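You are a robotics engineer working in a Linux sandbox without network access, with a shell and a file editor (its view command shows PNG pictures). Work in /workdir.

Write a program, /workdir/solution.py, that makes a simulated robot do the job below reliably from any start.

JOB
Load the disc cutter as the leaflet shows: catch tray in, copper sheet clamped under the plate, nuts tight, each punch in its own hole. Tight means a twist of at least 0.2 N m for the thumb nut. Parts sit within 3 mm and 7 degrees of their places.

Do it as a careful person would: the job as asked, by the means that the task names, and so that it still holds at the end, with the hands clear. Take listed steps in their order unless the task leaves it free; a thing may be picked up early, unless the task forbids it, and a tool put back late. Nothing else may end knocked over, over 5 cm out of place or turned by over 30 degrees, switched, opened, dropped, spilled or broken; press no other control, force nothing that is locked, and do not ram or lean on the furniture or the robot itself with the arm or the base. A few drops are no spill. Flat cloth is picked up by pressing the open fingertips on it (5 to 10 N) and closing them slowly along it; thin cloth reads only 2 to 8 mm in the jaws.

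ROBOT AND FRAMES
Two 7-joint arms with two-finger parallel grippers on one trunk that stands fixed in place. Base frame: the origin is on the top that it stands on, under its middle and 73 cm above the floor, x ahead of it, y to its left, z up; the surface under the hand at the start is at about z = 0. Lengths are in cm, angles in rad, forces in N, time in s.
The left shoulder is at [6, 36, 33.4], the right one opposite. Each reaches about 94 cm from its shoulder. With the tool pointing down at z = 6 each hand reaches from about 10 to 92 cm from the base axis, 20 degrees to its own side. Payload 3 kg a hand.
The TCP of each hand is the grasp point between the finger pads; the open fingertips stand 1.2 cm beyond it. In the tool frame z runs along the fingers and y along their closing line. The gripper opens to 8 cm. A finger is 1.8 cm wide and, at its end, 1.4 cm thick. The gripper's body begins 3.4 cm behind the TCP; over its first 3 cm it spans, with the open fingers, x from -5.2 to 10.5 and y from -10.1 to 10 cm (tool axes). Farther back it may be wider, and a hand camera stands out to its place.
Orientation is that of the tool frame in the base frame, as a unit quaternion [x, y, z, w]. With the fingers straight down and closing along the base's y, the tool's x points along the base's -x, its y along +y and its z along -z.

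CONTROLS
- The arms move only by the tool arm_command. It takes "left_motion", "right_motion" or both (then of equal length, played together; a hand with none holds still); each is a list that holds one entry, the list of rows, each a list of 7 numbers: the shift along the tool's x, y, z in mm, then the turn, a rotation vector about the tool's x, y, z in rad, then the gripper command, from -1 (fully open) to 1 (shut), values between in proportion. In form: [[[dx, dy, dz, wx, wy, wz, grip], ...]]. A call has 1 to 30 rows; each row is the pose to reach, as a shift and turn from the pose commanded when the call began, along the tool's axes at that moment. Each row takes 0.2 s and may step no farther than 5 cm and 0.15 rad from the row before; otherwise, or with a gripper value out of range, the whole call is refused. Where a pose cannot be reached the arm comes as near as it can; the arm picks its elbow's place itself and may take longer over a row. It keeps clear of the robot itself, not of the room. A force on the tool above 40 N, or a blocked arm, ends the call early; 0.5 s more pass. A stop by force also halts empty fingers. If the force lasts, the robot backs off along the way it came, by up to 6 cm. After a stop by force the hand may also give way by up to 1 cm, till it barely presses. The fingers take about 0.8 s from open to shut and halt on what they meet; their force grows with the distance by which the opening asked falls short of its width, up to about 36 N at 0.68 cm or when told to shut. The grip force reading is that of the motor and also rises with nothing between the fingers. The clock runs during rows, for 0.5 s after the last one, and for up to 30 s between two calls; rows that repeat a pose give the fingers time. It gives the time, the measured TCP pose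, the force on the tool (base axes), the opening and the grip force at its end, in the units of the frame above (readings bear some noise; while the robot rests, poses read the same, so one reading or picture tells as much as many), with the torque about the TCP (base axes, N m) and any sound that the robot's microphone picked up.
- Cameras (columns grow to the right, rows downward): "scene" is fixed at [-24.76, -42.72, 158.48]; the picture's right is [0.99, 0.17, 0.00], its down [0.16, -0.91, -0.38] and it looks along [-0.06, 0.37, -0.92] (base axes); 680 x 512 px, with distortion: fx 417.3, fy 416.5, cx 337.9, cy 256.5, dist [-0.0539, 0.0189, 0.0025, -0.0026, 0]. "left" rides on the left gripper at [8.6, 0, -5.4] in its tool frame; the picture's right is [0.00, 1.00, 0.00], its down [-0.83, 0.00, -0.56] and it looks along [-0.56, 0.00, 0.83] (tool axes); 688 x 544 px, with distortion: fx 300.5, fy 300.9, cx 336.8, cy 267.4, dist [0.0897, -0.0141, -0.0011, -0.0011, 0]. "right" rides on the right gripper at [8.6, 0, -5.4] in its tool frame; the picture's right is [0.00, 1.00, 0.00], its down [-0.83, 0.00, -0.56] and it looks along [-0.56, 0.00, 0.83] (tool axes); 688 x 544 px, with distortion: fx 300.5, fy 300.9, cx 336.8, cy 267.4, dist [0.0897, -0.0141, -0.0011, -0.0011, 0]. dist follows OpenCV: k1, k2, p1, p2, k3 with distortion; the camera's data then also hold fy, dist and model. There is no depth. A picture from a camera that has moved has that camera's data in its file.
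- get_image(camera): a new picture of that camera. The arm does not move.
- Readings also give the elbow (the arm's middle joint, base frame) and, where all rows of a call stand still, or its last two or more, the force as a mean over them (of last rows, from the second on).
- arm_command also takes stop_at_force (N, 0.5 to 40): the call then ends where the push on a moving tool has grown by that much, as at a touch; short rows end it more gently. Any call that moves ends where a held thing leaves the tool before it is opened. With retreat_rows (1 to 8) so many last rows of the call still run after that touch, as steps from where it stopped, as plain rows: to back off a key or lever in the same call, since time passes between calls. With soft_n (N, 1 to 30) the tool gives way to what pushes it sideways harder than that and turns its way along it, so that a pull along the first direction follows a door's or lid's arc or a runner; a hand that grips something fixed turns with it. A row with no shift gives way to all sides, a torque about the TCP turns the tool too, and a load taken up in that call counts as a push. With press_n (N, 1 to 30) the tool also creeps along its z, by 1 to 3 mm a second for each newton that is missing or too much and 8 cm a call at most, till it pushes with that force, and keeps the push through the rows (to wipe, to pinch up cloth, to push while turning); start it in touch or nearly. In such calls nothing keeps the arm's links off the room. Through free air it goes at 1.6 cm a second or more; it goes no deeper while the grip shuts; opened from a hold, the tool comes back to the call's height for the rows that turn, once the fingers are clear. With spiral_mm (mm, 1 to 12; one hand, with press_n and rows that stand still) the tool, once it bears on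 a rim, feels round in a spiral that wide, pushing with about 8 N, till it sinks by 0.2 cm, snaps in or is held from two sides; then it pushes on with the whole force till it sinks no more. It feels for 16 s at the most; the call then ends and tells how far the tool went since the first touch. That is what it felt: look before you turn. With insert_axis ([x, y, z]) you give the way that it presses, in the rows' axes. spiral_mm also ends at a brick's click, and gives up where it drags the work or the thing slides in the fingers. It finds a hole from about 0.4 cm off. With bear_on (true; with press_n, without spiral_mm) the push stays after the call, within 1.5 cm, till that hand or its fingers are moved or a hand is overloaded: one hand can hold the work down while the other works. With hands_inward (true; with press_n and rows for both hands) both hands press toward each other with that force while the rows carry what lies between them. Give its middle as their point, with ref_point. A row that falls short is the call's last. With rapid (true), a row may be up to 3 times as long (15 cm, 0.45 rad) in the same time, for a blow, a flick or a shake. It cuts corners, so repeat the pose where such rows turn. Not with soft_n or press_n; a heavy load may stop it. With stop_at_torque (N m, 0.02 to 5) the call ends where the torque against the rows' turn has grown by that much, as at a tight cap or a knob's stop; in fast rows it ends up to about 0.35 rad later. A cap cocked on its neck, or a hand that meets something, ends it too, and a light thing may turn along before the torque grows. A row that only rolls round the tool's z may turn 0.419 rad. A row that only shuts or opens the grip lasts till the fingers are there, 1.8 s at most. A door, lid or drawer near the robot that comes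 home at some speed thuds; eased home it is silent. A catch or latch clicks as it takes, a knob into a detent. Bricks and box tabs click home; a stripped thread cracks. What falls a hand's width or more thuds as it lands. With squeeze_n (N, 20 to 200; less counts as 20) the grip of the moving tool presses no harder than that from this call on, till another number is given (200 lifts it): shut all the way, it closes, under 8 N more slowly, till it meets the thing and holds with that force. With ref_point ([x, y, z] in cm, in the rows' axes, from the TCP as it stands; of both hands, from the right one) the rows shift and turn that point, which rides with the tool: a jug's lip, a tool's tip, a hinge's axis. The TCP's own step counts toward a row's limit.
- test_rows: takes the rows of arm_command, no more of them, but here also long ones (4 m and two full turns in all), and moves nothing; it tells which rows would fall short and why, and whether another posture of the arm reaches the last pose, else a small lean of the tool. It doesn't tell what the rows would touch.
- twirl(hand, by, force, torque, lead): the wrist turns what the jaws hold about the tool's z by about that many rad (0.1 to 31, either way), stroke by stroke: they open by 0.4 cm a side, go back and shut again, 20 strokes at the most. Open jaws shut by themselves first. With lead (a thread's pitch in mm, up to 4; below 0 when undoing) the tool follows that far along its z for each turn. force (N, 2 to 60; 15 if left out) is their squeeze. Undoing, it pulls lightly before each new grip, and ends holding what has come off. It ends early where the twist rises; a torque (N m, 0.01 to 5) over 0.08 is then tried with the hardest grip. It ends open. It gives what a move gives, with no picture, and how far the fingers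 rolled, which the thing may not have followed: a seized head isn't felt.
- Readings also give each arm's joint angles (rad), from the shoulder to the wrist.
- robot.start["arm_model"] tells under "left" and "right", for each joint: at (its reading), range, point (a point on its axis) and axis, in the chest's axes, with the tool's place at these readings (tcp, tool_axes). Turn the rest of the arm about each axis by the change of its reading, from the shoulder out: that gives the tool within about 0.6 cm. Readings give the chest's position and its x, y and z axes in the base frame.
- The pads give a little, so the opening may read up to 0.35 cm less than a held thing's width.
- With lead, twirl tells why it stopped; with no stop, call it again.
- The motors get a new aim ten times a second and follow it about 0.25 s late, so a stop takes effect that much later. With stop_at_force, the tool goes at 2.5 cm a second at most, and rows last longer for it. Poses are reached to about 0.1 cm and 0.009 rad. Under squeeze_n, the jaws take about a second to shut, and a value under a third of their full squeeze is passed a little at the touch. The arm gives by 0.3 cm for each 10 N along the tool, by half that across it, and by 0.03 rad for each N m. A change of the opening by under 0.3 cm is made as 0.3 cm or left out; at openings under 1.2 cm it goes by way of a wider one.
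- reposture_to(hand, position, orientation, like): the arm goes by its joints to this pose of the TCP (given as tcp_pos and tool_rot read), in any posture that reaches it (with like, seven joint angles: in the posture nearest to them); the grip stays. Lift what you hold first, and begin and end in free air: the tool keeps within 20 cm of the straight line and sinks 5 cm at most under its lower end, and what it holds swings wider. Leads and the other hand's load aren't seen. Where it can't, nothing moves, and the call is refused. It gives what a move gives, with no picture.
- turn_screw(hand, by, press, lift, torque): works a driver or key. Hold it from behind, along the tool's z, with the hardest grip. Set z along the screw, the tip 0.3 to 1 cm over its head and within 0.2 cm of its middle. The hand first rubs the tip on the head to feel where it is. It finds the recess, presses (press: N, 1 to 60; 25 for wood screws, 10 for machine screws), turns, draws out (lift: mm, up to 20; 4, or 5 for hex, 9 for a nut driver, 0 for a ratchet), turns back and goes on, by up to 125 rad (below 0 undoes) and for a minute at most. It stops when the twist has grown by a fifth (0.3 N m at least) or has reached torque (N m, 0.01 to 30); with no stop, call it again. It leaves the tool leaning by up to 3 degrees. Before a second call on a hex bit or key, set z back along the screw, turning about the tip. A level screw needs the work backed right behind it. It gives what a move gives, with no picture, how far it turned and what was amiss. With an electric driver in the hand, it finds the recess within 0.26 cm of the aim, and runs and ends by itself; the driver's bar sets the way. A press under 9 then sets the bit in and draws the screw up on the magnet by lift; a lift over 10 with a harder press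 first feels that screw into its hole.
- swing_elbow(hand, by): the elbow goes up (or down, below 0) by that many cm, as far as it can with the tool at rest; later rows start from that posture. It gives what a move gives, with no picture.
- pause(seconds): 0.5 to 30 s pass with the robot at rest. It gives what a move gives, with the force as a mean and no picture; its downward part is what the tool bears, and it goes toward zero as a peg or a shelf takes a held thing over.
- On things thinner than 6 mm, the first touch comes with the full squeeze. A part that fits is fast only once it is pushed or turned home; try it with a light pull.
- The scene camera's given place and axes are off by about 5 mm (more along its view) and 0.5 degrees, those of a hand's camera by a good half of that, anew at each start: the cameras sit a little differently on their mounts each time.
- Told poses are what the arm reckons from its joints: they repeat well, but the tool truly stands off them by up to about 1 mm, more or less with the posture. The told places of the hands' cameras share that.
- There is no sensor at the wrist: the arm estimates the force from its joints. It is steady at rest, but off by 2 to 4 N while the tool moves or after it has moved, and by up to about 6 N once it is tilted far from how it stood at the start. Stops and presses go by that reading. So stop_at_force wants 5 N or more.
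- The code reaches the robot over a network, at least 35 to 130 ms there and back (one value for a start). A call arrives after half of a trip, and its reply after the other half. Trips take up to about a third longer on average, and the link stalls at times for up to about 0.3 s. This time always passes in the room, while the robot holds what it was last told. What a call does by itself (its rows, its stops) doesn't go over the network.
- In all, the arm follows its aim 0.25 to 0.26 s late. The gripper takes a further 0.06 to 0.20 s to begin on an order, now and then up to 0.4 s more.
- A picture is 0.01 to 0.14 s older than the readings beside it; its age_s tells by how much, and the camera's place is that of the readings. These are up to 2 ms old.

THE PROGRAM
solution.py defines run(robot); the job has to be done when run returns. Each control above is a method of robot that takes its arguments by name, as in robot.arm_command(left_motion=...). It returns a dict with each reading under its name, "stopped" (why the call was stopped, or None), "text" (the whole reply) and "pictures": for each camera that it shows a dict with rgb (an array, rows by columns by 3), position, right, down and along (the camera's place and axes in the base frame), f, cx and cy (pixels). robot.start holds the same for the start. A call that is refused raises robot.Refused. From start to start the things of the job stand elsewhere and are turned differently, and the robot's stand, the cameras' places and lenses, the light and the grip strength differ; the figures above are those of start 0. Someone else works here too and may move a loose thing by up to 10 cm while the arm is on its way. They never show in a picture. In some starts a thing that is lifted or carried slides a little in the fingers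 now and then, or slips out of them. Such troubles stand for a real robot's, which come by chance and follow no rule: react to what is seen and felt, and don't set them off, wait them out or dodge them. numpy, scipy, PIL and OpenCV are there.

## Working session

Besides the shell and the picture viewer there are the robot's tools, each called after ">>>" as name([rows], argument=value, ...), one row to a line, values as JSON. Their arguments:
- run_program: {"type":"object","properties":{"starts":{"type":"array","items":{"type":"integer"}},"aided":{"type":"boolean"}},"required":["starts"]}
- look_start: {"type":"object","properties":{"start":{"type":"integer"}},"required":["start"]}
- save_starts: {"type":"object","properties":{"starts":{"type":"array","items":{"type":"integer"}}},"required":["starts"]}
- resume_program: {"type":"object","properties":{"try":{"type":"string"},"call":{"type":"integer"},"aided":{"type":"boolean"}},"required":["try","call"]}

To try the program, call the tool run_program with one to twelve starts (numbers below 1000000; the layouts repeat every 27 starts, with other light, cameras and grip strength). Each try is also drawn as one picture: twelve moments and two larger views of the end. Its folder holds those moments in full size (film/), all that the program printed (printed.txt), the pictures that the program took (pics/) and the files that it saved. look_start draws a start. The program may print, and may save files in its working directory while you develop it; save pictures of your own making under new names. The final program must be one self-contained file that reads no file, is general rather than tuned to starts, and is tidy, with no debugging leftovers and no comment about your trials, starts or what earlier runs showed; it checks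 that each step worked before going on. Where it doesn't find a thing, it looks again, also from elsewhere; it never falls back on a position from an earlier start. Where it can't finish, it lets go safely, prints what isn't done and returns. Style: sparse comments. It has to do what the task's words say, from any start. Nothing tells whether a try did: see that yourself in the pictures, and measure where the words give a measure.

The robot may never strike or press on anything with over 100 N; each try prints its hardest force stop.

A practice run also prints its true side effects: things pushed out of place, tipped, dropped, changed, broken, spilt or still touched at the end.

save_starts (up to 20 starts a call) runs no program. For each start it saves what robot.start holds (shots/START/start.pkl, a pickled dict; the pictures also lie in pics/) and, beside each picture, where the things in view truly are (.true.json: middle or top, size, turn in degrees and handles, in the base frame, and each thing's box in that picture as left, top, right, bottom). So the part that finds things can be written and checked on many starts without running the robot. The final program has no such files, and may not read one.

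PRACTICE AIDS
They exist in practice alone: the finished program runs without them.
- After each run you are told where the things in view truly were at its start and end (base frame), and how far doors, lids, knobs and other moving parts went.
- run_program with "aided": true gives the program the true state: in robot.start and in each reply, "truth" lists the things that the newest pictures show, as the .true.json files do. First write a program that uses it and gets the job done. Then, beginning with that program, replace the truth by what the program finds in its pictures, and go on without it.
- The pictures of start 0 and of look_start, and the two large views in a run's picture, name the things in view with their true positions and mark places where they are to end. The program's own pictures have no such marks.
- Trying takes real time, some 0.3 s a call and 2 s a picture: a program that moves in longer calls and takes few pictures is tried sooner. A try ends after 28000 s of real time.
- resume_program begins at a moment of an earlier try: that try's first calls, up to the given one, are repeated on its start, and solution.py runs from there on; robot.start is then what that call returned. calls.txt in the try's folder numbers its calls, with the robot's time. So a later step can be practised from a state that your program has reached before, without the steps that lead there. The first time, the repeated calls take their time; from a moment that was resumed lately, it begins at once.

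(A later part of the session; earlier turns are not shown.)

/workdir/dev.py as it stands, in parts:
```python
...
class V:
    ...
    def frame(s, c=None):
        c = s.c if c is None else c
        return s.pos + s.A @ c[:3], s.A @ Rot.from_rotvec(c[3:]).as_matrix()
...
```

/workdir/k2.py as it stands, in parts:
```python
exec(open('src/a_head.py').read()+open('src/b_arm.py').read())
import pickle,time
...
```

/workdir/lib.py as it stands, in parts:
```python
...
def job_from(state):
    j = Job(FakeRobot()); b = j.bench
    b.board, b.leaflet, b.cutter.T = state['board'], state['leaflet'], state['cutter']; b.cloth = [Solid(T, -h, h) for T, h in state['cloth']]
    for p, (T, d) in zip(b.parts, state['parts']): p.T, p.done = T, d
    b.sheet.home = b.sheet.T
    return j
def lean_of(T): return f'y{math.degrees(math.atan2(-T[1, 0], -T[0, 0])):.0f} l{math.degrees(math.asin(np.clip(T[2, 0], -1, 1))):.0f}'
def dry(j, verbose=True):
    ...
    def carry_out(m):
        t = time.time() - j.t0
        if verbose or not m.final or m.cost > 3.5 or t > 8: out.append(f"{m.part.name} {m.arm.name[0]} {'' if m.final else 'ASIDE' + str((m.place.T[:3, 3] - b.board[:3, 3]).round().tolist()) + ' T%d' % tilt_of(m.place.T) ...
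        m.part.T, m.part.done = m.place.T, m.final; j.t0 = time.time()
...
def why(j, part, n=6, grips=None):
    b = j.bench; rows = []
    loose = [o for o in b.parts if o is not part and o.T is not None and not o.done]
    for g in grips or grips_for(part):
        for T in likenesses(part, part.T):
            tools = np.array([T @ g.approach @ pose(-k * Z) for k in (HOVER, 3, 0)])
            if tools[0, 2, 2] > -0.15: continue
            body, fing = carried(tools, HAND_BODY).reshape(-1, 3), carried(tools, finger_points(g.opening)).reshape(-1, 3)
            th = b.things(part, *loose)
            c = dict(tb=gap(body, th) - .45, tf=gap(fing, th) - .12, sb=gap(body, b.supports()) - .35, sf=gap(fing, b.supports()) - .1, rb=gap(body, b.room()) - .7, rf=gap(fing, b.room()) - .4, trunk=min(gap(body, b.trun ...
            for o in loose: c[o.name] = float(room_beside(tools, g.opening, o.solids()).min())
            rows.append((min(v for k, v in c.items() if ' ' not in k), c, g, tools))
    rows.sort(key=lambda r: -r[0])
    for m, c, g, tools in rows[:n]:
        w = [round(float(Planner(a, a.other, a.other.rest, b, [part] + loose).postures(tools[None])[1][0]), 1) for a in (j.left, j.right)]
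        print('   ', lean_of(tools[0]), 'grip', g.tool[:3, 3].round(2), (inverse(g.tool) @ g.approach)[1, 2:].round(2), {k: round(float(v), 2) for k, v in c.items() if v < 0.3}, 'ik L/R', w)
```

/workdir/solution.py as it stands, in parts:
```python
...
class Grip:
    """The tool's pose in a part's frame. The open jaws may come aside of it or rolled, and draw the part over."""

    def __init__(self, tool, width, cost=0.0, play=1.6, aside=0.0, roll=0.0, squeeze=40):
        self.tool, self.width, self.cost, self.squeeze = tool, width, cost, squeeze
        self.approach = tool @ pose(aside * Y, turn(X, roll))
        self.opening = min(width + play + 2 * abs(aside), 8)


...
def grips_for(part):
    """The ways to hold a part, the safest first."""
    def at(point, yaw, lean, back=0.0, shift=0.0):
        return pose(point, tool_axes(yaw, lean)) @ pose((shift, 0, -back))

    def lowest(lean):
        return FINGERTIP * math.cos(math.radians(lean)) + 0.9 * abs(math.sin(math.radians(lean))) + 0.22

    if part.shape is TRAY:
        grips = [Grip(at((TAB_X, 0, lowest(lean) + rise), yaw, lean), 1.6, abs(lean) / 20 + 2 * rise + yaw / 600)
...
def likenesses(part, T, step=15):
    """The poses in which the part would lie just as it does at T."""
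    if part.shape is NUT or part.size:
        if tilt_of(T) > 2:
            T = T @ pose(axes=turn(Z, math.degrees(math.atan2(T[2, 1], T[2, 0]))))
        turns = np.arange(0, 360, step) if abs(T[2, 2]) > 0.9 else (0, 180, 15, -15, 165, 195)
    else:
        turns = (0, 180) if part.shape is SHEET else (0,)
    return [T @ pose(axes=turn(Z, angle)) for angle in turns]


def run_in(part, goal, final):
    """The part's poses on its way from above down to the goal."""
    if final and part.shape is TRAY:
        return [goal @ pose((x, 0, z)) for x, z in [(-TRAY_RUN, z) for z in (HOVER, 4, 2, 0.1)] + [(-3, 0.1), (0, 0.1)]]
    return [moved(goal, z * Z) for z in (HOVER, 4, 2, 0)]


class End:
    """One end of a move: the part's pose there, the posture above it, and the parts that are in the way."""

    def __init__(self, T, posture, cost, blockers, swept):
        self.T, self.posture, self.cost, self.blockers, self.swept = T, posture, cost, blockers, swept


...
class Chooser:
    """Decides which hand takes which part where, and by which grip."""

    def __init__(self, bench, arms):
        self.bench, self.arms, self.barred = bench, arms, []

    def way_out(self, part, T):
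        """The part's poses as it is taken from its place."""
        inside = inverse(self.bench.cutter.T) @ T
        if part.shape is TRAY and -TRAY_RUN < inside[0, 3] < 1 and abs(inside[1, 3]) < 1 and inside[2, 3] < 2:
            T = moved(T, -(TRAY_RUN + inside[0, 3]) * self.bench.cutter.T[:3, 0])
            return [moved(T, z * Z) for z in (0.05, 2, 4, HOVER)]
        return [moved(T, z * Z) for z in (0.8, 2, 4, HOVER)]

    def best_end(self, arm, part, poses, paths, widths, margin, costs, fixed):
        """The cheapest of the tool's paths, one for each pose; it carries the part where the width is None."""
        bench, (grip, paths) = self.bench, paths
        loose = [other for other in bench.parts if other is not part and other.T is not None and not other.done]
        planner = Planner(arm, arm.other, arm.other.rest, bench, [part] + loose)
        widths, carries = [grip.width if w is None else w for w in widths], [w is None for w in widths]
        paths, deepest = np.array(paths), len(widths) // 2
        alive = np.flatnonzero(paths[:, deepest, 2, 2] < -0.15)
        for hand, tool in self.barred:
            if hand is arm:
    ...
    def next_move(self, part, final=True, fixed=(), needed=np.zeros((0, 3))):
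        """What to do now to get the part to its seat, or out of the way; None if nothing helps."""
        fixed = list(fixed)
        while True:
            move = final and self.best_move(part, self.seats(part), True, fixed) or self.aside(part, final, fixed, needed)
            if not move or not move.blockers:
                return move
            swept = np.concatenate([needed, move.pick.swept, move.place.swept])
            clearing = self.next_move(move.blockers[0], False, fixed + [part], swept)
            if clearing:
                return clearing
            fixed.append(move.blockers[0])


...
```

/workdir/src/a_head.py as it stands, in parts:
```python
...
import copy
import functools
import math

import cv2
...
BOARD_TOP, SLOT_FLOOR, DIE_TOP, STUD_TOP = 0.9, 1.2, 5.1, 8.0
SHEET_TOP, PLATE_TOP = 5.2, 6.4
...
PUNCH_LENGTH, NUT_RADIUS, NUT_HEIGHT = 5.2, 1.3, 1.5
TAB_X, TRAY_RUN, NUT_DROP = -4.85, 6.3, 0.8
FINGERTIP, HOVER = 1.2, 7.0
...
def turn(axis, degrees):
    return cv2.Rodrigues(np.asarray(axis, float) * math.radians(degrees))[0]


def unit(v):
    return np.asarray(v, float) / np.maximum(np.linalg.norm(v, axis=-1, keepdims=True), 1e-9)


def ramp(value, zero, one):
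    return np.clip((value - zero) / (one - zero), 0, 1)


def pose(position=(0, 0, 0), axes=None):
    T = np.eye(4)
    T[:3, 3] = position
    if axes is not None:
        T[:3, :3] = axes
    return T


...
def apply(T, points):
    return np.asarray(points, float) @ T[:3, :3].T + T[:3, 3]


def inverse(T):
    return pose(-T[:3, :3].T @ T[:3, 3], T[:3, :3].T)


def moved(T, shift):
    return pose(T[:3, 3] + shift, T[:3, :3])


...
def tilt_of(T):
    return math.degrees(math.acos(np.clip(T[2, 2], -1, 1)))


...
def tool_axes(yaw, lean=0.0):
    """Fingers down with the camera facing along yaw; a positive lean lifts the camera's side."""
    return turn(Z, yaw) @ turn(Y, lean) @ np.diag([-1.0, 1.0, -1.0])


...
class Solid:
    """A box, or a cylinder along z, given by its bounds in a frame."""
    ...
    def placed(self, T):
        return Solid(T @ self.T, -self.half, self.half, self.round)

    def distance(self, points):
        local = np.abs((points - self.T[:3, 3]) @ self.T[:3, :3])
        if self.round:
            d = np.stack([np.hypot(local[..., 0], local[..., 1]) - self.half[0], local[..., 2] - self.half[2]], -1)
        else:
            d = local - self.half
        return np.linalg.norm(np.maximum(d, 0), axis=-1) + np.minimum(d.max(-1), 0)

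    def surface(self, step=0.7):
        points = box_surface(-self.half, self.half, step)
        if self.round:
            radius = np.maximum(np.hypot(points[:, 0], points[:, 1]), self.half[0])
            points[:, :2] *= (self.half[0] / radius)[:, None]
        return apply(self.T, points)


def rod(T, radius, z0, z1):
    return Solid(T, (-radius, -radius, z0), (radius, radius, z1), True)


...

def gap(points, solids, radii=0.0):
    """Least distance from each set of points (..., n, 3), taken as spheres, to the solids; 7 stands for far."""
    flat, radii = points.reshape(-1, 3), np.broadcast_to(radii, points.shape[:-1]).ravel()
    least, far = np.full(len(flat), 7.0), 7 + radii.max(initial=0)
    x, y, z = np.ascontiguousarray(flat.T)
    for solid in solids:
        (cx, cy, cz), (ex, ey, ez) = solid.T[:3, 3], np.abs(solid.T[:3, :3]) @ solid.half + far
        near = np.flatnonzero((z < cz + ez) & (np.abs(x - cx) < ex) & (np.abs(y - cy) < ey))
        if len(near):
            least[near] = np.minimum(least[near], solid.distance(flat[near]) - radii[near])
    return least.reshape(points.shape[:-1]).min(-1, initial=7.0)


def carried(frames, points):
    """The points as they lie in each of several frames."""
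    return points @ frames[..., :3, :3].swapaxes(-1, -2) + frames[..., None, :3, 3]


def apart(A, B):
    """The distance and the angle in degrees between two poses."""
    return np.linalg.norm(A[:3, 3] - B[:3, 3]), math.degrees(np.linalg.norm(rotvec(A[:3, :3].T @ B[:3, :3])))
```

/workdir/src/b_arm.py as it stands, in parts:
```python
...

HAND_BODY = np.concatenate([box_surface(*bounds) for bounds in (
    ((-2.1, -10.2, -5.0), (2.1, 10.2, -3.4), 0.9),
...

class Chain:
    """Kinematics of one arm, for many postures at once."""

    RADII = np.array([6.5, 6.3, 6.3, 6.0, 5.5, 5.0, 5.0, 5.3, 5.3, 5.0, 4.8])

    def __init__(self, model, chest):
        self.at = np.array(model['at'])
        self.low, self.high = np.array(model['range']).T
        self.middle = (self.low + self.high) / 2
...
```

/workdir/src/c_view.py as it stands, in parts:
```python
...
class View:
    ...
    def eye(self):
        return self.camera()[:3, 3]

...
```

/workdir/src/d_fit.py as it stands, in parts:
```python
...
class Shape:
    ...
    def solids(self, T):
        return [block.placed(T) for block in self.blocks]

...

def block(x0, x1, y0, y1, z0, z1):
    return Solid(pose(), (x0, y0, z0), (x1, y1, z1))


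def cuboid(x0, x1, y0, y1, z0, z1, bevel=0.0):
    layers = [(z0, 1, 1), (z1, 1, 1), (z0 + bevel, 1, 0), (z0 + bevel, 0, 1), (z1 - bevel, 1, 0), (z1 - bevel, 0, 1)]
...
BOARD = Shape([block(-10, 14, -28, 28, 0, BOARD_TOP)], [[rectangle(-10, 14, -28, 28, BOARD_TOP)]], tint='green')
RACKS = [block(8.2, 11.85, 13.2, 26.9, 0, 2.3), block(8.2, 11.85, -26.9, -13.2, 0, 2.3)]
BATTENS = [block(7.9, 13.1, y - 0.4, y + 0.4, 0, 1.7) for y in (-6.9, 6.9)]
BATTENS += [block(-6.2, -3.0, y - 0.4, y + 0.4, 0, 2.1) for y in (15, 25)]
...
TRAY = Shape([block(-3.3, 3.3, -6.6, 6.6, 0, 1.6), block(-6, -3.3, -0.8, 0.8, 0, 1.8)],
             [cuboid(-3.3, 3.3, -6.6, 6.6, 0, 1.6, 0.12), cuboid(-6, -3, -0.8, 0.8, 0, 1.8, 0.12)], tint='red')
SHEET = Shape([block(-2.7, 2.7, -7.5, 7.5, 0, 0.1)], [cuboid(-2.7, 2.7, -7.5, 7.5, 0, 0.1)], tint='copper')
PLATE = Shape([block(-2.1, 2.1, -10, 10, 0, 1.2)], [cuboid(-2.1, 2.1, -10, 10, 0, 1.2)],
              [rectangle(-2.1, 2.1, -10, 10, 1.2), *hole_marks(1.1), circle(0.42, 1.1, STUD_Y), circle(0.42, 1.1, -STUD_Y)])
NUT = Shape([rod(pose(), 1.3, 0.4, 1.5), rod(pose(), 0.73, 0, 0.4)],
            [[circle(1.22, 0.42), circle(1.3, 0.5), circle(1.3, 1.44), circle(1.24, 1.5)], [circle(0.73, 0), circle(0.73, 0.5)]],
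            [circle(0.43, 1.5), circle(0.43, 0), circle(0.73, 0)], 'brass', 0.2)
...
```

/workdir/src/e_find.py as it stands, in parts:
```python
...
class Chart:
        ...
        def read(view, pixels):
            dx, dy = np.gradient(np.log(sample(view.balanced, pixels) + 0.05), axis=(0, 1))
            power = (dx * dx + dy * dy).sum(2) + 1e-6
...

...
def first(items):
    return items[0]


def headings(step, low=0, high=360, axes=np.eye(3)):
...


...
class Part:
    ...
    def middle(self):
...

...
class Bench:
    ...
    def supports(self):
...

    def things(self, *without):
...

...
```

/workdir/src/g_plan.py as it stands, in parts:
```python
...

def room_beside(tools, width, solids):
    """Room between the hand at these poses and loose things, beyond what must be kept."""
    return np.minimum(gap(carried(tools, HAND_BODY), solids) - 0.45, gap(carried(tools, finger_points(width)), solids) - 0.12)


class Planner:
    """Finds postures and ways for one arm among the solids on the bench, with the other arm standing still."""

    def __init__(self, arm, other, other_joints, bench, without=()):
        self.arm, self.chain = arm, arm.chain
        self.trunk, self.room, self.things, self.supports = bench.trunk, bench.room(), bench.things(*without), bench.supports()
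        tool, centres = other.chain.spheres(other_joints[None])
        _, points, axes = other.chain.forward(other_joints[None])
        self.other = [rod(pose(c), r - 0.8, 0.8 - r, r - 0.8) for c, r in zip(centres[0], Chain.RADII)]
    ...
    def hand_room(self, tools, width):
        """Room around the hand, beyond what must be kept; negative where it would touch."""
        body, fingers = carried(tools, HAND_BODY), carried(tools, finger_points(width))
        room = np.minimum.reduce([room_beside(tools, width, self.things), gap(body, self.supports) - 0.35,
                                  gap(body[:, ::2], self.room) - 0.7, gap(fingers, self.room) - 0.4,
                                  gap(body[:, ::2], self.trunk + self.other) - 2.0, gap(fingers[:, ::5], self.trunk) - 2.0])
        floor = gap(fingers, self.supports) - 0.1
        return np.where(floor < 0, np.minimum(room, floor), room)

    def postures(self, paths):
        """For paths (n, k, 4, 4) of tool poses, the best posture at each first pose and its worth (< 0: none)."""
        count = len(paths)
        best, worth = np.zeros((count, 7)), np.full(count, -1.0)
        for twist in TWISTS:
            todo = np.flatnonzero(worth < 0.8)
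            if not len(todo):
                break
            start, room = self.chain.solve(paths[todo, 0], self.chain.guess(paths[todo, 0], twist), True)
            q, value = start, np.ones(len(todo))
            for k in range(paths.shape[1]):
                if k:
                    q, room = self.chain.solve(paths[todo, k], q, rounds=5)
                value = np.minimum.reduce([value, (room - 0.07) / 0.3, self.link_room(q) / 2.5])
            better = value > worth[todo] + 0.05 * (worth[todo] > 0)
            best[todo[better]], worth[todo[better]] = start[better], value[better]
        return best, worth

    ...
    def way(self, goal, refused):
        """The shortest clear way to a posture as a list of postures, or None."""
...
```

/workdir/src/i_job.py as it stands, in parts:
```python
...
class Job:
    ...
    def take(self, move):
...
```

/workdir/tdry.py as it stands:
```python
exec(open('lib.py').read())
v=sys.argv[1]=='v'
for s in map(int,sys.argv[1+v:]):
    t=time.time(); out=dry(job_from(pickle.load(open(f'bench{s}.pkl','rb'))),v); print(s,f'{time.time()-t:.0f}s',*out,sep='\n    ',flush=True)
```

View /workdir/v.png

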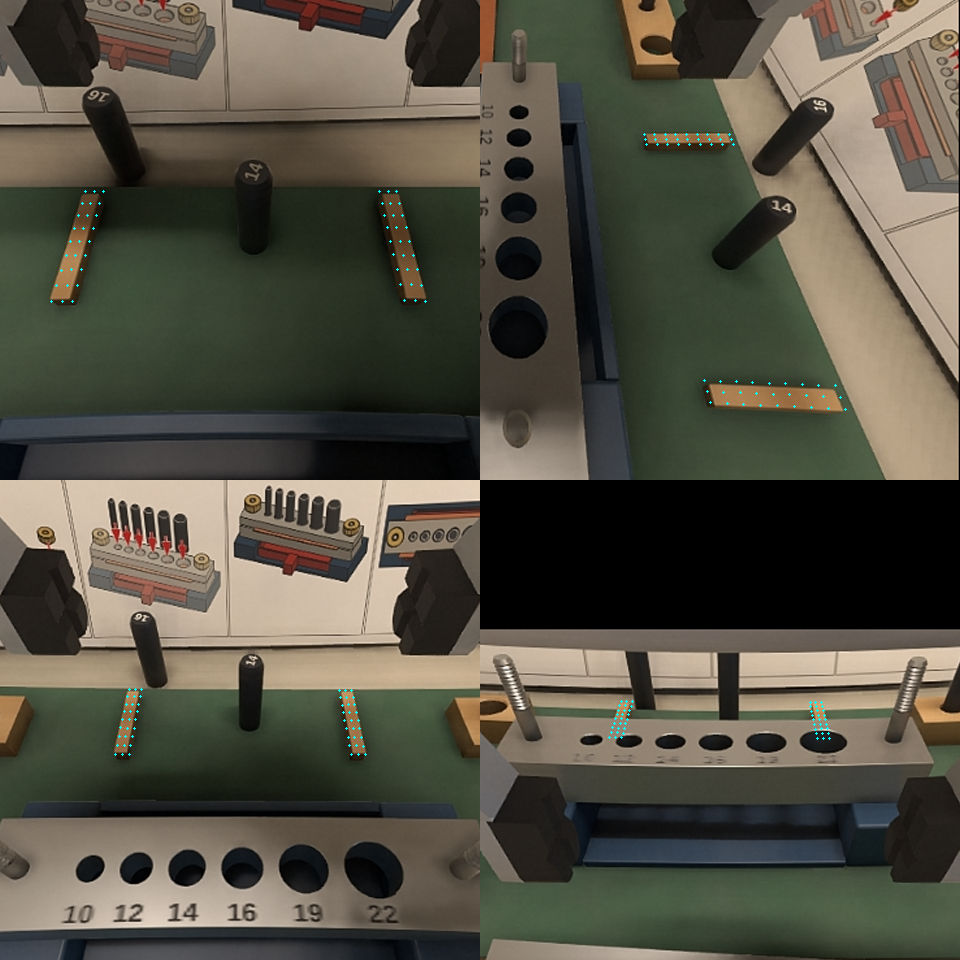

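```bash
cd /workdir; python - <<'E'
import re
def sub(f,a,b,n=1):
    s=open(f).read(); assert s.count(a)>=1,(f,a); assert n==0 or s.count(a)==n,(f,a,s.count(a)); open(f,'w').write(s.replace(a,b))
# geometry
sub('src/d_fit.py','''def block(x0, x1, y0, y1, z0, z1):
    return Solid(pose(), (x0, y0, z0), (x1, y1, z1))


''','')
sub('src/a_head.py','''def rod(T''','''def block(x0, x1, y0, y1, z0, z1):
    return Solid(pose(), (x0, y0, z0), (x1, y1, z1))


def rod(T''')
sub('src/a_head.py','''def gap(points, solids, radii=0.0):
    """Least distance from each set of points (..., n, 3), taken as spheres, to the solids; 7 stands for far."""
    flat, radii = points.reshape(-1, 3), np.broadcast_to(radii, points.shape[:-1]).ravel()
    least, far = np.full(len(flat), 7.0), 7 + radii.max(initial=0)''','''def gap(points, solids, radii=0.0, most=7.0):
    """Least distance from each set of points (..., n, 3), taken as spheres, to the solids, up to most."""
    flat, radii = points.reshape(-1, 3), np.broadcast_to(radii, points.shape[:-1]).ravel()
    least, far = np.full(len(flat), float(most)), most + radii.max(initial=0)''')
sub('src/a_head.py',"min(-1, initial=7.0)","min(-1, initial=most)")
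s=open('src/b_arm.py').read()
a=s.index('HAND_BODY ='); b=s.index('class Chain')
s=s[:a]+'''BODY_BLOCKS = [block(-2.1, 2.1, -10.2, 10.2, -5.0, -3.4), block(-3.2, 3.2, -10.4, 10.4, -12.5, -6.0),
               block(-5.3, -2.0, -1.9, 1.9, -8.5, -4.2), block(6.9, 11.3, -2.0, 2.0, -9.5, -4.2),
               block(3.2, 9.0, -1.2, 1.2, -12.0, -8.0)]
FINGER_BLOCKS = [block(-0.9, 0.9, 0, 1.45, -0.7, FINGERTIP), block(-1.0, 1.0, 0.3, 2.1, -2.0, -0.7),
                 block(-1.1, 1.1, 0.3, 2.7, -3.4, -2.0)]
HAND_BODY = np.concatenate([solid.surface(step) for solid, step in zip(BODY_BLOCKS, (0.9, 1.7, 1.1, 1.1, 2.0))])
FINGER = np.concatenate([solid.surface(step) for solid, step in zip(FINGER_BLOCKS, (0.5, 0.7, 0.8))])


def finger_points(width):
    one = FINGER + np.multiply.outer(width, Y / 2)[..., None, :]
    return np.concatenate([one, one * [1, -1, 1]], -2)


def hand_points(width):
    return np.concatenate([HAND_BODY, finger_points(width)])


def hand_solids(width):
    sides = [pose(axes=turn(Z, angle)) @ pose(Y * width / 2) for angle in (0, 180)]
    return BODY_BLOCKS + [solid.placed(side) for side in sides for solid in FINGER_BLOCKS]


'''+s[b:]
open('src/b_arm.py','w').write(s)
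s=open('src/g_plan.py').read()
a=s.index('def room_beside'); b=s.index('class Planner')
s=s[:a]+'''def room_beside(tools, width, solids):
    """Room between the hand at these poses and the solids, beyond what must be kept."""
    return np.minimum(gap(carried(tools, HAND_BODY), solids, most=2) - 0.3,
                      gap(carried(tools, finger_points(width)), solids, most=2) - 0.12)


'''+s[b:]
a=s.index('        body, fingers = carried'); b=s.index('    def postures')
s=s[:a]+'''        body, fingers = carried(tools, HAND_BODY), carried(tools, finger_points(width))
        room = np.minimum.reduce([room_beside(tools, width, self.things), gap(body, self.supports + self.room, most=2) - 0.3,
                                  gap(fingers, self.room + self.trunk, most=2) - 0.4,
                                  gap(body[:, ::2], self.trunk + self.other, most=2) - 0.7])
        floor = gap(fingers, self.supports, most=0.2) - 0.1
        return np.where(floor < 0, np.minimum(room, floor), room)

'''+s[b:]
open('src/g_plan.py','w').write(s)
E
cat > src/h_moves.py <<'E'


# ---------------------------------------------------------------- choosing grips and moves

class Grip:
    """The tool's pose in a part's frame.

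    The open jaws may come to another pose, the approach, and draw the part over as they shut. A grip that is
    askew serves only to set the part down again. With a relay, the other hand takes the part over by that grip.
    """

    def __init__(self, tool, width, cost=0.0, play=1.6, approach=None, squeeze=40, askew=False, relay=None):
        self.tool, self.width, self.cost, self.opening = tool, width, cost, min(width + play, 8)
        self.approach = tool if approach is None else approach
        self.squeeze, self.askew, self.relay = squeeze, askew, relay


def tool_at(point, yaw, lean, back=0.0, shift=0.0):
    return pose(point, tool_axes(yaw, lean)) @ pose((shift, 0, -back))


def lowest(lean):
    """The least height of the TCP over a surface."""
    return FINGERTIP * math.cos(math.radians(lean)) + 0.9 * abs(math.sin(math.radians(lean))) + 0.22


def tray_grips():
    by_tab = [Grip(tool_at((TAB_X, 0, lowest(lean) + rise), yaw, lean), 1.6, abs(lean) / 20 + 2 * rise + yaw / 600)
              for yaw in (0, 180) for lean in (0, 15, -15, 30, -30) for rise in (0, 0.5)]
    return by_tab + [Grip(tool_at((0, y, lowest(0) + rise), yaw, 0), 6.6, 3 + 2 * rise, squeeze=20)
                     for y in (2.5, -2.5) for yaw in (90, -90) for rise in (0, 0.5)]


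def sheet_grips():
    return [Grip(tool_at((0, y, lowest(lean) - 1.1 + rise), 90, lean), 5.4, abs(y) / 5 + abs(lean) / 15 + 3 * rise, squeeze=20)
            for y in (0, 2, -2, 4, -4) for lean in (0, 15, -15) for rise in (0, 0.35, 0.6)]


def plate_grips():
    """The plate is heavy, and would swing down in a grip far from its middle."""
    holds = [(0, 0)] + [(side * y, -side * lean) for side in (1, -1) for y, lean in ((1.2, 0), (1.2, 20), (2.4, 20))]
    sideways = [(0, 1.4)] + [(side * aside, 0.6 + 2 * aside) for side in (1, -1) for aside in (0.2, 0.45, 0.8, 1.2)]
    grips = []
    for (y, lean), yaw, rise, (aside, play), roll in itertools.product(holds, (90, -90), (0.03, 0.35), sideways, (0, 7, -7, 13, -13)):
        if not (roll and lean):
            tool = tool_at((0, y, lowest(lean) + rise - abs(roll) / 50), yaw, lean * yaw / 90)
            approach = pose(PLATE.middle, turn(Y, roll)) @ pose(aside * X - PLATE.middle) @ tool
            cost = abs(y) + abs(lean) / 12 + 2 * rise + 0.3 * (aside != 0) + 0.5 * abs(aside) + abs(roll) / 10
            grips.append(Grip(tool, 4.2, cost, play + abs(roll) / 80, approach, askew=roll != 0))
    return grips


def nut_grips():
    return [Grip(tool_at((0, 0, 1.0), 0, lean, back, shift), 2 * NUT_RADIUS, abs(lean) / 20 + 3 * (back - 0.42) + 2 * abs(shift), play)
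            for lean in (0, 15, -15, 30, -30, 45, -45, 60, 70)
            for back, shift, play in ((0.42, 0, 1.6), (0.7, 0, 1.0), (0.6, 0.45, 1.0), (0.6, -0.45, 1.0))]


def top_grips(size, yaw=0):
    return [Grip(tool_at((0, 0, z), yaw, lean), size, abs(lean) / 15 + 2 * (z - 4.3), play)
            for lean in (0, 15, -15, 30, -30) for z, play in ((4.3, 1.6), (4.8, 1.0))]


def relay_for(size, tool):
    """The grip by which the other hand can take a punch that is held at this pose, or None."""
    giver = [solid.placed(tool) for solid in hand_solids(size) + hand_solids(size + 1.4)]
    yaw = math.degrees(math.atan2(-tool[0, 1], tool[1, 1]))
    for grip in sorted(top_grips(size, yaw) + top_grips(size, yaw + 180), key=lambda grip: grip.cost):
        if gap(apply(grip.tool, np.concatenate([hand_points(grip.opening), finger_points(size)])), giver) > 0.55:
            return grip
    return None


def punch_grips(size):
    grips = top_grips(size)
    for lean, z in itertools.product((-90, 90, -75, 75, -105, 105, -120), (1.45, 2.0, 1.0, 2.8, 3.7)):
        tool = tool_at((0, 0, z), 0, lean, max(0.1, lowest(90 - abs(lean)) - size / 2))
        cost, relay = 3 + abs(abs(lean) - 90) / 30 + abs(z - 1.8) / 2, relay_for(size, tool)
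        grips.append(Grip(tool, size, cost, 1.2))
        if relay:
            grips.append(Grip(tool, size, cost + relay.cost, 1.2, relay=relay))
    return grips


@functools.cache
def grips_for(part):
    """The ways to hold a part, the safest first."""
    makers = {TRAY: tray_grips, SHEET: sheet_grips, PLATE: plate_grips, NUT: nut_grips}
    grips = punch_grips(part.size) if part.size else makers[part.shape]()
    grips = [grip for grip in grips if gap(apply(grip.approach, hand_points(grip.opening)), part.shape.blocks) > 0.1]
    return sorted(grips, key=lambda grip: grip.cost)


def likenesses(part, T, step=15):
    """The poses in which the part would lie just as it does at T."""
    if part.shape is NUT or part.size:
        if tilt_of(T) > 2:
            T = T @ pose(axes=turn(Z, math.degrees(math.atan2(T[2, 1], T[2, 0]))))
        turns = np.arange(0, 360, step) if abs(T[2, 2]) > 0.9 else (0, 180, 15, -15, 165, 195)
    else:
        turns = (0, 180) if part.shape is SHEET else (0,)
    return [T @ pose(axes=turn(Z, angle)) for angle in turns]


def run_in(part, goal, final):
    """The part's poses on its way from above down to the goal."""
    if final and part.shape is TRAY:
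        return [goal @ pose((x, 0, z)) for x, z in [(-TRAY_RUN, z) for z in (HOVER, 4, 2, 0.1)] + [(-3, 0.1), (0, 0.1)]]
    return [moved(goal, z * Z) for z in (HOVER, 4, 2, 0)]


class End:
    """One end of a move: the part's pose there, the posture above it, and the parts that are in the way."""

    def __init__(self, T, posture, cost, blockers, swept):
        self.T, self.posture, self.cost, self.blockers, self.swept = T, posture, cost, blockers, swept


class Move:
    def __init__(self, part, arm, grip, pick, place, goals, final):
        self.part, self.arm, self.grip, self.pick, self.place, self.goals, self.final = part, arm, grip, pick, place, goals, final
        self.cost = grip.cost + pick.cost + place.cost
        self.blockers = place.blockers + pick.blockers


class Chooser:
    """Decides which hand takes which part where, and by which grip."""

    def __init__(self, bench, arms):
        self.bench, self.arms, self.barred = bench, arms, []

    def loose(self, part):
        return [other for other in self.bench.parts if other is not part and other.T is not None and not other.done]

    def planner(self, arm, part):
        """One that knows only what can't be moved out of the way."""
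        return Planner(arm, arm.other, arm.other.rest, self.bench, [part] + self.loose(part))

    def way_out(self, part, T):
        """The part's poses as it is taken from its place."""
        inside = inverse(self.bench.cutter.T) @ T
        if part.shape is TRAY and -TRAY_RUN < inside[0, 3] < 1 and abs(inside[1, 3]) < 1 and inside[2, 3] < 2:
            T = moved(T, -(TRAY_RUN + inside[0, 3]) * self.bench.cutter.T[:3, 0])
            return [moved(T, z * Z) for z in (0.05, 2, 4, HOVER)]
        return [moved(T, z * Z) for z in (0.8, 2, 4, HOVER)]

    def best_end(self, arm, part, grip, poses, paths, widths, margin, costs, fixed):
        """The cheapest of the tool's paths, one for each pose; it carries the part where the width is None."""
        loose, planner = self.loose(part), self.planner(arm, part)
        widths, carries = [grip.width if w is None else w for w in widths], [w is None for w in widths]
        paths, deepest = np.array(paths), len(widths) // 2
        alive = np.flatnonzero(paths[:, deepest, 2, 2] < -0.15)
        for hand, tool in self.barred:
            if hand is arm:
                alive = [i for i in alive if not all(np.less(apart(paths[i, 0], tool), (2, 12)))]
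        alive, room = np.array(alive, int), np.full(len(paths), 7.0)
        for k in sorted(range(len(widths)), key=lambda k: abs(k - deepest)):
            room[alive] = np.minimum(room[alive], planner.hand_room(paths[alive, k], widths[k]))
            alive = alive[room[alive] > 0]
            if not len(alive):
                return None
        paths, room = paths[alive], room[alive]
        load = carried(paths[:, carries] @ inverse(grip.tool), part.shape.points).reshape(len(paths), -1, 3)
        blocked = np.zeros((len(paths), len(loose)), bool)
        for i, other in enumerate(loose):
            if gap(paths[:, deepest, :3, 3], other.solids(), 12.0) < 2:
                beside = np.min([room_beside(paths[:, k], w, other.solids()) for k, w in enumerate(widths)], 0) - 0.1
                blocked[:, i] = (beside < 0) | (gap(load, other.solids()) < margin)
                room = np.where(blocked[:, i], room, np.minimum(room, beside))
        cost = 3 * ramp(room, 1.0, 0) ** 2 + 5 * blocked.sum(1) + np.broadcast_to(costs, len(poses))[alive]
        usable = ~blocked[:, [other in fixed for other in loose]].any(1)
        order = [i for i in np.argsort(cost) if usable[i]]
        for batch in (order[:30], order[30:150]):
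            if batch:
                postures, worth = planner.postures(paths[batch][:, sorted({0, deepest - 1, deepest, len(widths) - 1})])
                total = np.where(worth > 0, cost[batch] + 1.5 * (1 - worth) + 0.1 * np.abs(postures[:, 6] - arm.chain.middle[6]), np.inf)
                if np.isfinite(total.min()):
                    i = batch[total.argmin()]
                    swept = np.concatenate([carried(paths[i], hand_points(grip.opening)[::3]).reshape(-1, 3), load[i]])
                    blockers = [other for other, hit in zip(loose, blocked[i]) if hit]
                    return End(poses[alive[i]], postures[total.argmin()], total.min(), blockers, swept)
        return None

    def pick_end(self, arm, part, grip, fixed):
        poses = likenesses(part, part.T)
        paths = [[T @ grip.approach @ pose(-back * Z) for back in (HOVER, 4.5, 3, 1.5, 0)]
                 + [lifted @ grip.approach for lifted in self.way_out(part, T)] for T in poses]
        return self.best_end(arm, part, grip, poses, paths, [grip.opening] * 5 + [None] * 4, -0.3, 0, fixed)

    def place_end(self, arm, part, grip, goals, final, fixed):
        rated = [(T, cost) for goal, cost in goals for T in likenesses(part, goal, 15 if final else 30)]
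        if not rated:
            return None
        if not (final or part.size or part.shape is SHEET):
            drop = np.clip(0.2 - apply(grip.tool, finger_points(grip.width))[:, 2].min(), 0, 0.8)
            rated = [(moved(T, drop * Z), cost) for T, cost in rated]
        paths = [[step @ grip.tool for step in run_in(part, T, final)] for T, _ in rated]
        paths = [path + [path[-1] @ pose(-back * Z) for back in (0, 2.5, HOVER)] for path in paths]
        widths = [None] * (len(paths[0]) - 3) + [min(grip.width + 1.0, 8)] * 3
        poses, costs = zip(*rated)
        return self.best_end(arm, part, grip, poses, paths, widths, 0.6, costs, fixed)

    def fitting(self, part, grips):
        """Those of the grips for which a hand has room where the part lies."""
        poses, planner = np.array(likenesses(part, part.T)), self.planner(self.arms[0], part)
        size = max(1, 60 // len(poses))
        for batch in (grips[i:i + size] for i in range(0, len(grips), size)):
            tools = np.concatenate([poses @ grip.approach for grip in batch])
            room = planner.hand_room(tools, np.repeat([grip.opening for grip in batch], len(poses)))
            yield from itertools.compress(batch, ((room > 0) & (tools[:, 2, 2] < -0.15)).reshape(len(batch), -1).any(1))

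    def best_move(self, part, goals, final, fixed):
        @functools.cache
        def place_end(arm, grip):
            return self.place_end(arm, part, grip, goals, final, fixed if final else self.bench.parts)

        best = None
        for grip in self.fitting(part, [grip for grip in grips_for(part) if goals and not (final and grip.askew)]):
            if best and best.cost < grip.cost + 1.0 + 0.6 * (best.cost - best.grip.cost):
                break
            for arm in self.arms:
                pick = self.pick_end(arm, part, grip, fixed)
                if pick and (best is None or grip.cost + pick.cost < best.cost - 0.2):
                    place = place_end(arm.other, grip.relay) if grip.relay else place_end(arm, grip)
                    move = place and Move(part, arm, grip, pick, place, goals, final)
                    if move and (best is None or move.cost < best.cost):
                        best = move
        return best

    def meeting(self, giver, part, grip, relay):
        """Postures of both arms for passing a part in the air, or None."""
        poses = np.array([pose((x, 0, 27), turn(Z, yaw) @ turn(X, giver.side * tilt)) for x in (36, 30) for tilt in (45, 25, 65)
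                          for yaw in (0, 25, -25)])
        side = -unit(grip.tool[:3, 2] * [1, 1, 0])
        poses = poses @ pose(axes=turn(Z, giver.side * 90 - math.degrees(math.atan2(side[1], side[0]))))
        giving = np.stack([poses @ grip.tool, poses @ grip.tool @ pose(-HOVER * Z)], 1)
        taking = np.stack([poses @ relay.tool @ pose(-HOVER * Z), poses @ relay.tool], 1)
        first_, worth = self.planner(giver, part).postures(giving)
        worth = np.minimum(worth, self.planner(giver.other, part).postures(taking)[1])
        for i in np.argsort(-worth.round(1), kind='stable')[:(worth > 0).sum()]:
            second, free = Planner(giver.other, giver, first_[i], self.bench, [part]).postures(taking[i:i + 1])
            if free[0] > 0:
                return first_[i], second[0]
        return None

    def flat_places(self, part, attitudes):
        """Free places on the board and the bench top, each as its cost and the part's pose."""
        bench = self.bench
        taken = bench.things(part) + bench.room() + bench.trunk + bench.supports()[2:]
        if not bench.tray.done and part is not bench.tray:
            taken.append(Solid(bench.cutter.T, (-13, -7, 0), (0, 7, 9)))
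        grid = np.stack(np.meshgrid(np.arange(-23, 30, 1.5), np.arange(-36, 41, 1.5), 0), -1).reshape(-1, 3)
        grid = apply(bench.board, grid) * [1, 1, 0]
        reach = np.linalg.norm(grid[:, None] - [arm.chain.shoulder * [1, 1, 0] for arm in self.arms], axis=2)
        awkward = np.maximum(np.abs(reach - 48) - 12, 0).min(1) / 4 + np.linalg.norm(grid - bench.cutter.T[:3, 3], axis=1) / 40
        for axes in attitudes:
            T = pose(axes=bench.board[:3, :3] @ axes) @ pose(-part.shape.middle)
            T = moved(T, -apply(T, part.shape.points)[:, 2].min() * Z)
            points = apply(T, part.shape.points)
            points = points[::max(1, len(points) // 50)]
            wider = (points + 0.9 * unit(points * [1, 1, 0])) * [1, 1, 0]
            board = BOARD.solids(bench.board)[0].distance(grid[:, None] + wider + 0.4 * Z)
            ground = np.where(board.max(1) < 0, BOARD_TOP, np.where(board.min(1) > 0, 0, np.nan))
            flat = np.flatnonzero(np.isfinite(ground))
            places = grid[flat] + ground[flat, None] * Z
            room = gap(places[:, None] + points, taken)
            for i in np.flatnonzero(room > 1.5):
                yield awkward[flat[i]] + 3 * ramp(room[i], 7, 1.5), moved(T, places[i])

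    def spots(self, part, lying=False, needed=np.zeros((0, 3)), count=12):
        """Places to set the part down, clear of the needed room, with their costs."""
        if part.shape is SHEET:
            return [] if part.home is None else [(part.home, 0)]
        attitudes = headings(90, axes=turn(Y, 90)) if lying else [np.eye(3)] if part.size or part.shape is NUT else headings(90)
        found = list(self.flat_places(part, attitudes))
        if part.shape is PLATE:
            found += [(0, self.bench.board @ pose(BATTEN_TOP, axes)) for axes in headings(180)]
        kept = []
        for cost, T in sorted(found, key=first):
            fresh = all(apart(T, other)[0] > 4 or apart(T, other)[1] > 20 for other, _ in kept)
            if fresh and np.linalg.norm(T[:2, 3] - part.T[:2, 3]) + apart(T, part.T)[1] / 10 > 2 and gap(needed, part.shape.solids(T)) > 1.5:
                kept.append((T, cost))
                if len(kept) == count:
                    break
        return kept

    def springboards(self, part, spots, fixed):
        """The first few spots from which the part can go to its seat, with the cost of that added."""
        origin, good = part.T, []
        for T, cost in spots:
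            part.T = T
            move = self.best_move(part, self.seats(part), True, fixed)
            good += [(T, cost + move.cost)] if move else []
            if len(good) == 5:
                break
        part.T = origin
        return good

    def aside(self, part, final, fixed, needed):
        """A move that sets the part down elsewhere: upright, or a punch lying where it is easier to take."""
        for lying in (False, True)[:1 + bool(part.size and tilt_of(part.T) > 45)]:
            spots = self.spots(part, lying, needed, 24 if lying else 12)
            move = self.best_move(part, spots, False, fixed)
            if move and (final or lying):
                move = self.best_move(part, self.springboards(part, spots, fixed), False, fixed)
            if move:
                return move
        return None

    def seats(self, part):
        rise = (STUD_TOP - NUT_DROP - PLATE_TOP) * (part.shape is NUT)
        return [(moved(T, rise * Z), 0) for T in self.bench.seats(part)]

    def next_move(self, part, final=True, fixed=(), needed=np.zeros((0, 3))):
        """What to do now to get the part to its seat, or out of the way; None if nothing helps."""
        fixed = list(fixed)
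        while True:
            move = final and self.best_move(part, self.seats(part), True, fixed) or self.aside(part, final, fixed, needed)
            if not move or not move.blockers:
                return move
            swept = np.concatenate([needed, move.pick.swept, move.place.swept])
            clearing = self.next_move(move.blockers[0], False, fixed + [part], swept)
            if clearing:
                return clearing
            fixed.append(move.blockers[0])
E
python - <<'E'
def sub(f,a,b,n=1):
    s=open(f).read(); assert s.count(a)>=1,(f,a); assert n==0 or s.count(a)==n,(f,a,s.count(a)); open(f,'w').write(s.replace(a,b))
import os; os.chdir('/workdir')
sub('src/a_head.py','import functools\n','import functools\nimport itertools\n')
sub('src/d_fit.py','BATTENS = [block(7.9','BATTEN_TOP = (10.5, 0, 1.7)\nBATTENS = [block(7.9')
sub('lib.py','''c{m.grip.cost:.1f}+''','''{'RELAY ' + lean_of(m.grip.relay.tool) + str(m.grip.relay.tool[2, 3]) + ('' if j.chooser.meeting(m.arm, m.part, m.grip, m.grip.relay) else ' NOMEET') if m.grip.relay else ''}{'ASKEW' * m.grip.askew} g{m.grip.approach[:3, 3].round(1).tolist()} c{m.grip.cost:.1f}+''')
sub('lib.py','''lean_of(m.pick.T @ m.grip.tool)}>{lean_of(m.place.T @ m.grip.tool)}''','''lean_of(m.pick.T @ m.grip.tool)}>{lean_of(m.place.T @ (m.grip.relay or m.grip).tool)}''')
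sub('lib.py',"tb=gap(body, th) - .45","tb=gap(body, th) - .3")
sub('lib.py',"sb=gap(body, b.supports()) - .35","sb=gap(body, b.supports()) - .3")
sub('lib.py',"rb=gap(body, b.room()) - .7","rb=gap(body, b.room()) - .3")
sub('lib.py',"gap(fing, b.trunk)) - 2)","gap(fing, b.trunk)) - .7)")
E
(python tdry.py v 13 11 0 > o1.txt 2>&1 &) ; timeout 500 python tdry.py 7 4 26 > o2.txt 2>&1; cat o1.txt o2.txt
```

```text
13
    12s
    catch tray l   g[-4.8, 0.0, 1.7] c1.8+0.0+1.3 y-180 l30>y-180 l30 2s
    copper sheet r   g[0.0, 2.0, 0.3] c0.4+1.0+1.2 y-90 l-0>y90 l0 0s
    guide plate r   g[-1.2, 0.0, 1.8] c1.6+2.8+0.9 y90 l0>y90 l0 0s
    thumb nut l   g[0.0, 0.0, 1.4] c0.0+0.0+0.2 y-63 l0>y-135 l-0 0s
    thumb nut r   g[0.0, 0.0, 1.4] c0.0+0.1+0.1 y153 l0>y120 l-0 0s
    22 mm punch l   g[0.0, 0.0, 4.3] c1.0+0.1+0.1 y-60 l-15>y-90 l-15 2s
    19 mm punch r   g[0.0, 0.0, 4.3] c1.0+0.6+0.3 y90 l-15>y90 l-15 1s
    16 mm punch l   g[0.0, 0.0, 4.3] c1.0+0.3+0.7 y31 l15>y-90 l15 2s
    14 mm punch l   g[0.0, 0.0, 4.3] c0.0+0.0+1.0 y-120 l-0>y-90 l-0 1s
    12 mm punch r   g[0.0, 0.0, 4.3] c0.0+0.1+1.0 y135 l0>y90 l0 1s
    10 mm punch r   g[0.0, 0.0, 4.3] c0.0+0.8+1.5 y120 l-0>y90 l0 1s
11
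    17s
    catch tray l   g[-4.8, 0.0, 1.4] c0.0+0.1+1.5 y-74 l0>y0 l-0 0s
    copper sheet r   g[0.0, 0.0, 0.3] c0.0+0.1+1.2 y90 l0>y90 l0 0s
    guide plate l ASIDE[11.0, -0.0, 2.0] T0 ASKEW g[-0.3, 0.0, 1.1] c1.8+2.4+2.6 y-91 l-1>y-90 l-0 7s
    guide plate r   g[0.0, 0.0, 1.4] c0.1+0.0+2.5 y90 l0>y-90 l-0 0s
    thumb nut r   g[0.3, 0.0, 1.6] c2.3+0.8+0.1 y-31 l30>y135 l30 2s
    thumb nut l   g[0.0, 0.0, 1.4] c0.0+0.4+0.7 y-34 l0>y-45 l-0 0s
    22 mm punch r   g[0.0, 0.0, 4.3] c0.0+0.0+0.0 y135 l-0>y90 l0 1s
    19 mm punch r   g[0.0, 0.0, 4.3] c0.0+0.0+0.1 y88 l-0>y90 l0 1s
    16 mm punch l   g[0.0, 0.0, 4.3] c0.0+0.1+0.3 y-15 l-0>y-90 l-0 1s
    14 mm punch r   g[0.0, 0.0, 4.3] c0.0+0.3+0.6 y90 l-0>y90 l0 1s
    12 mm punch r   g[0.0, 0.0, 4.3] c0.0+0.0+1.0 y90 l0>y90 l0 1s
    10 mm punch l   g[0.0, 0.0, 4.3] c0.0+0.0+1.6 y-60 l0>y-90 l-0 1s
0
    12s
    guide plate l ASIDE[25.0, 34.0, 0.0] T0 ASKEW g[1.3, 0.0, 1.2] c1.7+1.3+2.0 y86 l0>y-0 l-0 2s
    catch tray l   g[-4.8, 0.0, 1.4] c0.0+0.1+0.9 y-75 l0>y-0 l0 0s
    copper sheet r   g[0.0, 0.0, 0.3] c0.0+0.1+1.2 y90 l0>y90 l0 0s
    guide plate l   g[0.0, 0.0, 1.4] c0.1+0.2+2.3 y180 l0>y-90 l-0 0s
    thumb nut r   g[0.0, 0.0, 1.4] c0.0+0.7+0.2 y135 l0>y90 l0 0s
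    thumb nut r   g[0.0, 0.0, 1.4] c0.0+0.0+0.2 y95 l0>y120 l0 0s
    22 mm punch r   g[0.0, 0.0, 4.3] c1.0+0.2+0.0 y-137 l15>y90 l15 2s
    19 mm punch r   g[0.0, 0.0, 4.3] c0.0+0.0+0.1 y75 l0>y90 l0 1s
    16 mm punch l   g[0.0, 0.0, 4.3] c0.0+0.1+0.3 y-16 l-0>y-90 l-0 1s
    14 mm punch l   g[0.0, 0.0, 4.3] c0.0+0.0+0.6 y-119 l0>y-90 l-0 1s
    12 mm punch r   g[0.0, 0.0, 4.3] c0.0+0.0+1.0 y91 l0>y90 l0 1s
    10 mm punch r   g[0.0, 0.0, 4.3] c0.0+0.0+1.5 y120 l-0>y90 l0 1s
7
    14s
    22 mm punch r ASIDE[-21.0, -5.0, 0.0] T0  g[0.0, 0.0, 4.3] c0.0+0.0+0.6 y107 l-0>y-180 l-0 3s
    thumb nut l   g[0.4, 0.0, 1.6] c1.4+4.1+0.1 y-4 l18>y-90 l-0 1s
    14 mm punch l  RELAY y-0 l04.3 NOMEET g[0.9, 0.0, 1.2] c3.7+0.1+0.6 y-0 l15>y90 l0 2s
4
    12s
    catch tray l   g[-4.8, 0.0, 1.9] c1.0+0.2+3.1 y72 l-0>y-0 l0 1s
    22 mm punch r  RELAY y-0 l04.3 g[-0.5, 0.0, 1.3] c3.7+3.2+0.0 y7 l-15>y-90 l-0 2s
    16 mm punch l  RELAY y-0 l04.3 g[-0.6, 0.0, 1.4] c3.2+0.8+0.3 y1 l0>y90 l0 1s
    14 mm punch l   g[0.0, 0.0, 4.3] c2.0+0.0+3.1 y-119 l-30>y-90 l-30 2s
26
    15s
    thumb nut r ASIDE[28.0, -29.0, 0.0] T0  g[0.0, 0.0, 1.4] c0.0+0.1+1.2 y158 l-0>y120 l0 3s
    14 mm punch r ASIDE[-13.0, -15.0, 0.0] T0 RELAY y-0 l04.3 g[-0.7, 0.0, 1.4] c3.2+0.0+0.5 y179 l12>y-120 l-0 3s
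```

```bash
cd /workdir; cat > t.py <<'E'
exec(open('lib.py').read())
j=job_from(pickle.load(open('bench0.pkl','rb'))); b=j.bench; P=b.plate
print((inverse(b.board)@P.T).round(2), b.board[:3,3])
for g in list(j.chooser.fitting(P,grips_for(P)))[:60]:
    e=[j.chooser.pick_end(a,P,g,[]) for a in (j.left,j.right)]
    T=P.T@g.approach
    if any(e) and (not g.askew or g.cost<2): print(g.askew, round(g.cost,1), g.approach[:3,3].round(2), lean_of(T), (T[:3,3]-b.board[:3,3]).round(2), [x and round(x.cost,1) for x in e])
E
python t.py
```

```text
[[  0.97   0.07  -0.23 -12.5 ]
 [ -0.07   1.     0.02  -0.99]
 [  0.23  -0.     0.97   0.5 ]
 [  0.     0.     0.     1.  ]] [ 2.86160449e+01  4.09417703e+00 -1.23079249e-02]
True 1.5 [0.88 0.   1.21] y86 l0 [-11.91  -1.02   1.88] [np.float64(2.3), np.float64(1.8)]
True 1.7 [1.28 0.   1.16] y86 l0 [-11.52  -1.04   1.92] [np.float64(1.3), np.float64(0.9)]
True 1.7 [1.28 0.   1.16] y-94 l-0 [-11.52  -1.04   1.92] [np.float64(2.1), np.float64(1.9)]
True 1.9 [0.57 0.   1.57] y86 l0 [-12.3   -0.99   2.16] [np.float64(3.5), np.float64(2.8)]
False 4.3 [ 0.8  -1.2   2.01] y81 l20 [-12.26  -2.19   2.64] [None, np.float64(2.8)]
False 4.5 [ 1.2  -1.2   2.01] y81 l20 [-11.87  -2.22   2.73] [None, np.float64(2.0)]
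```

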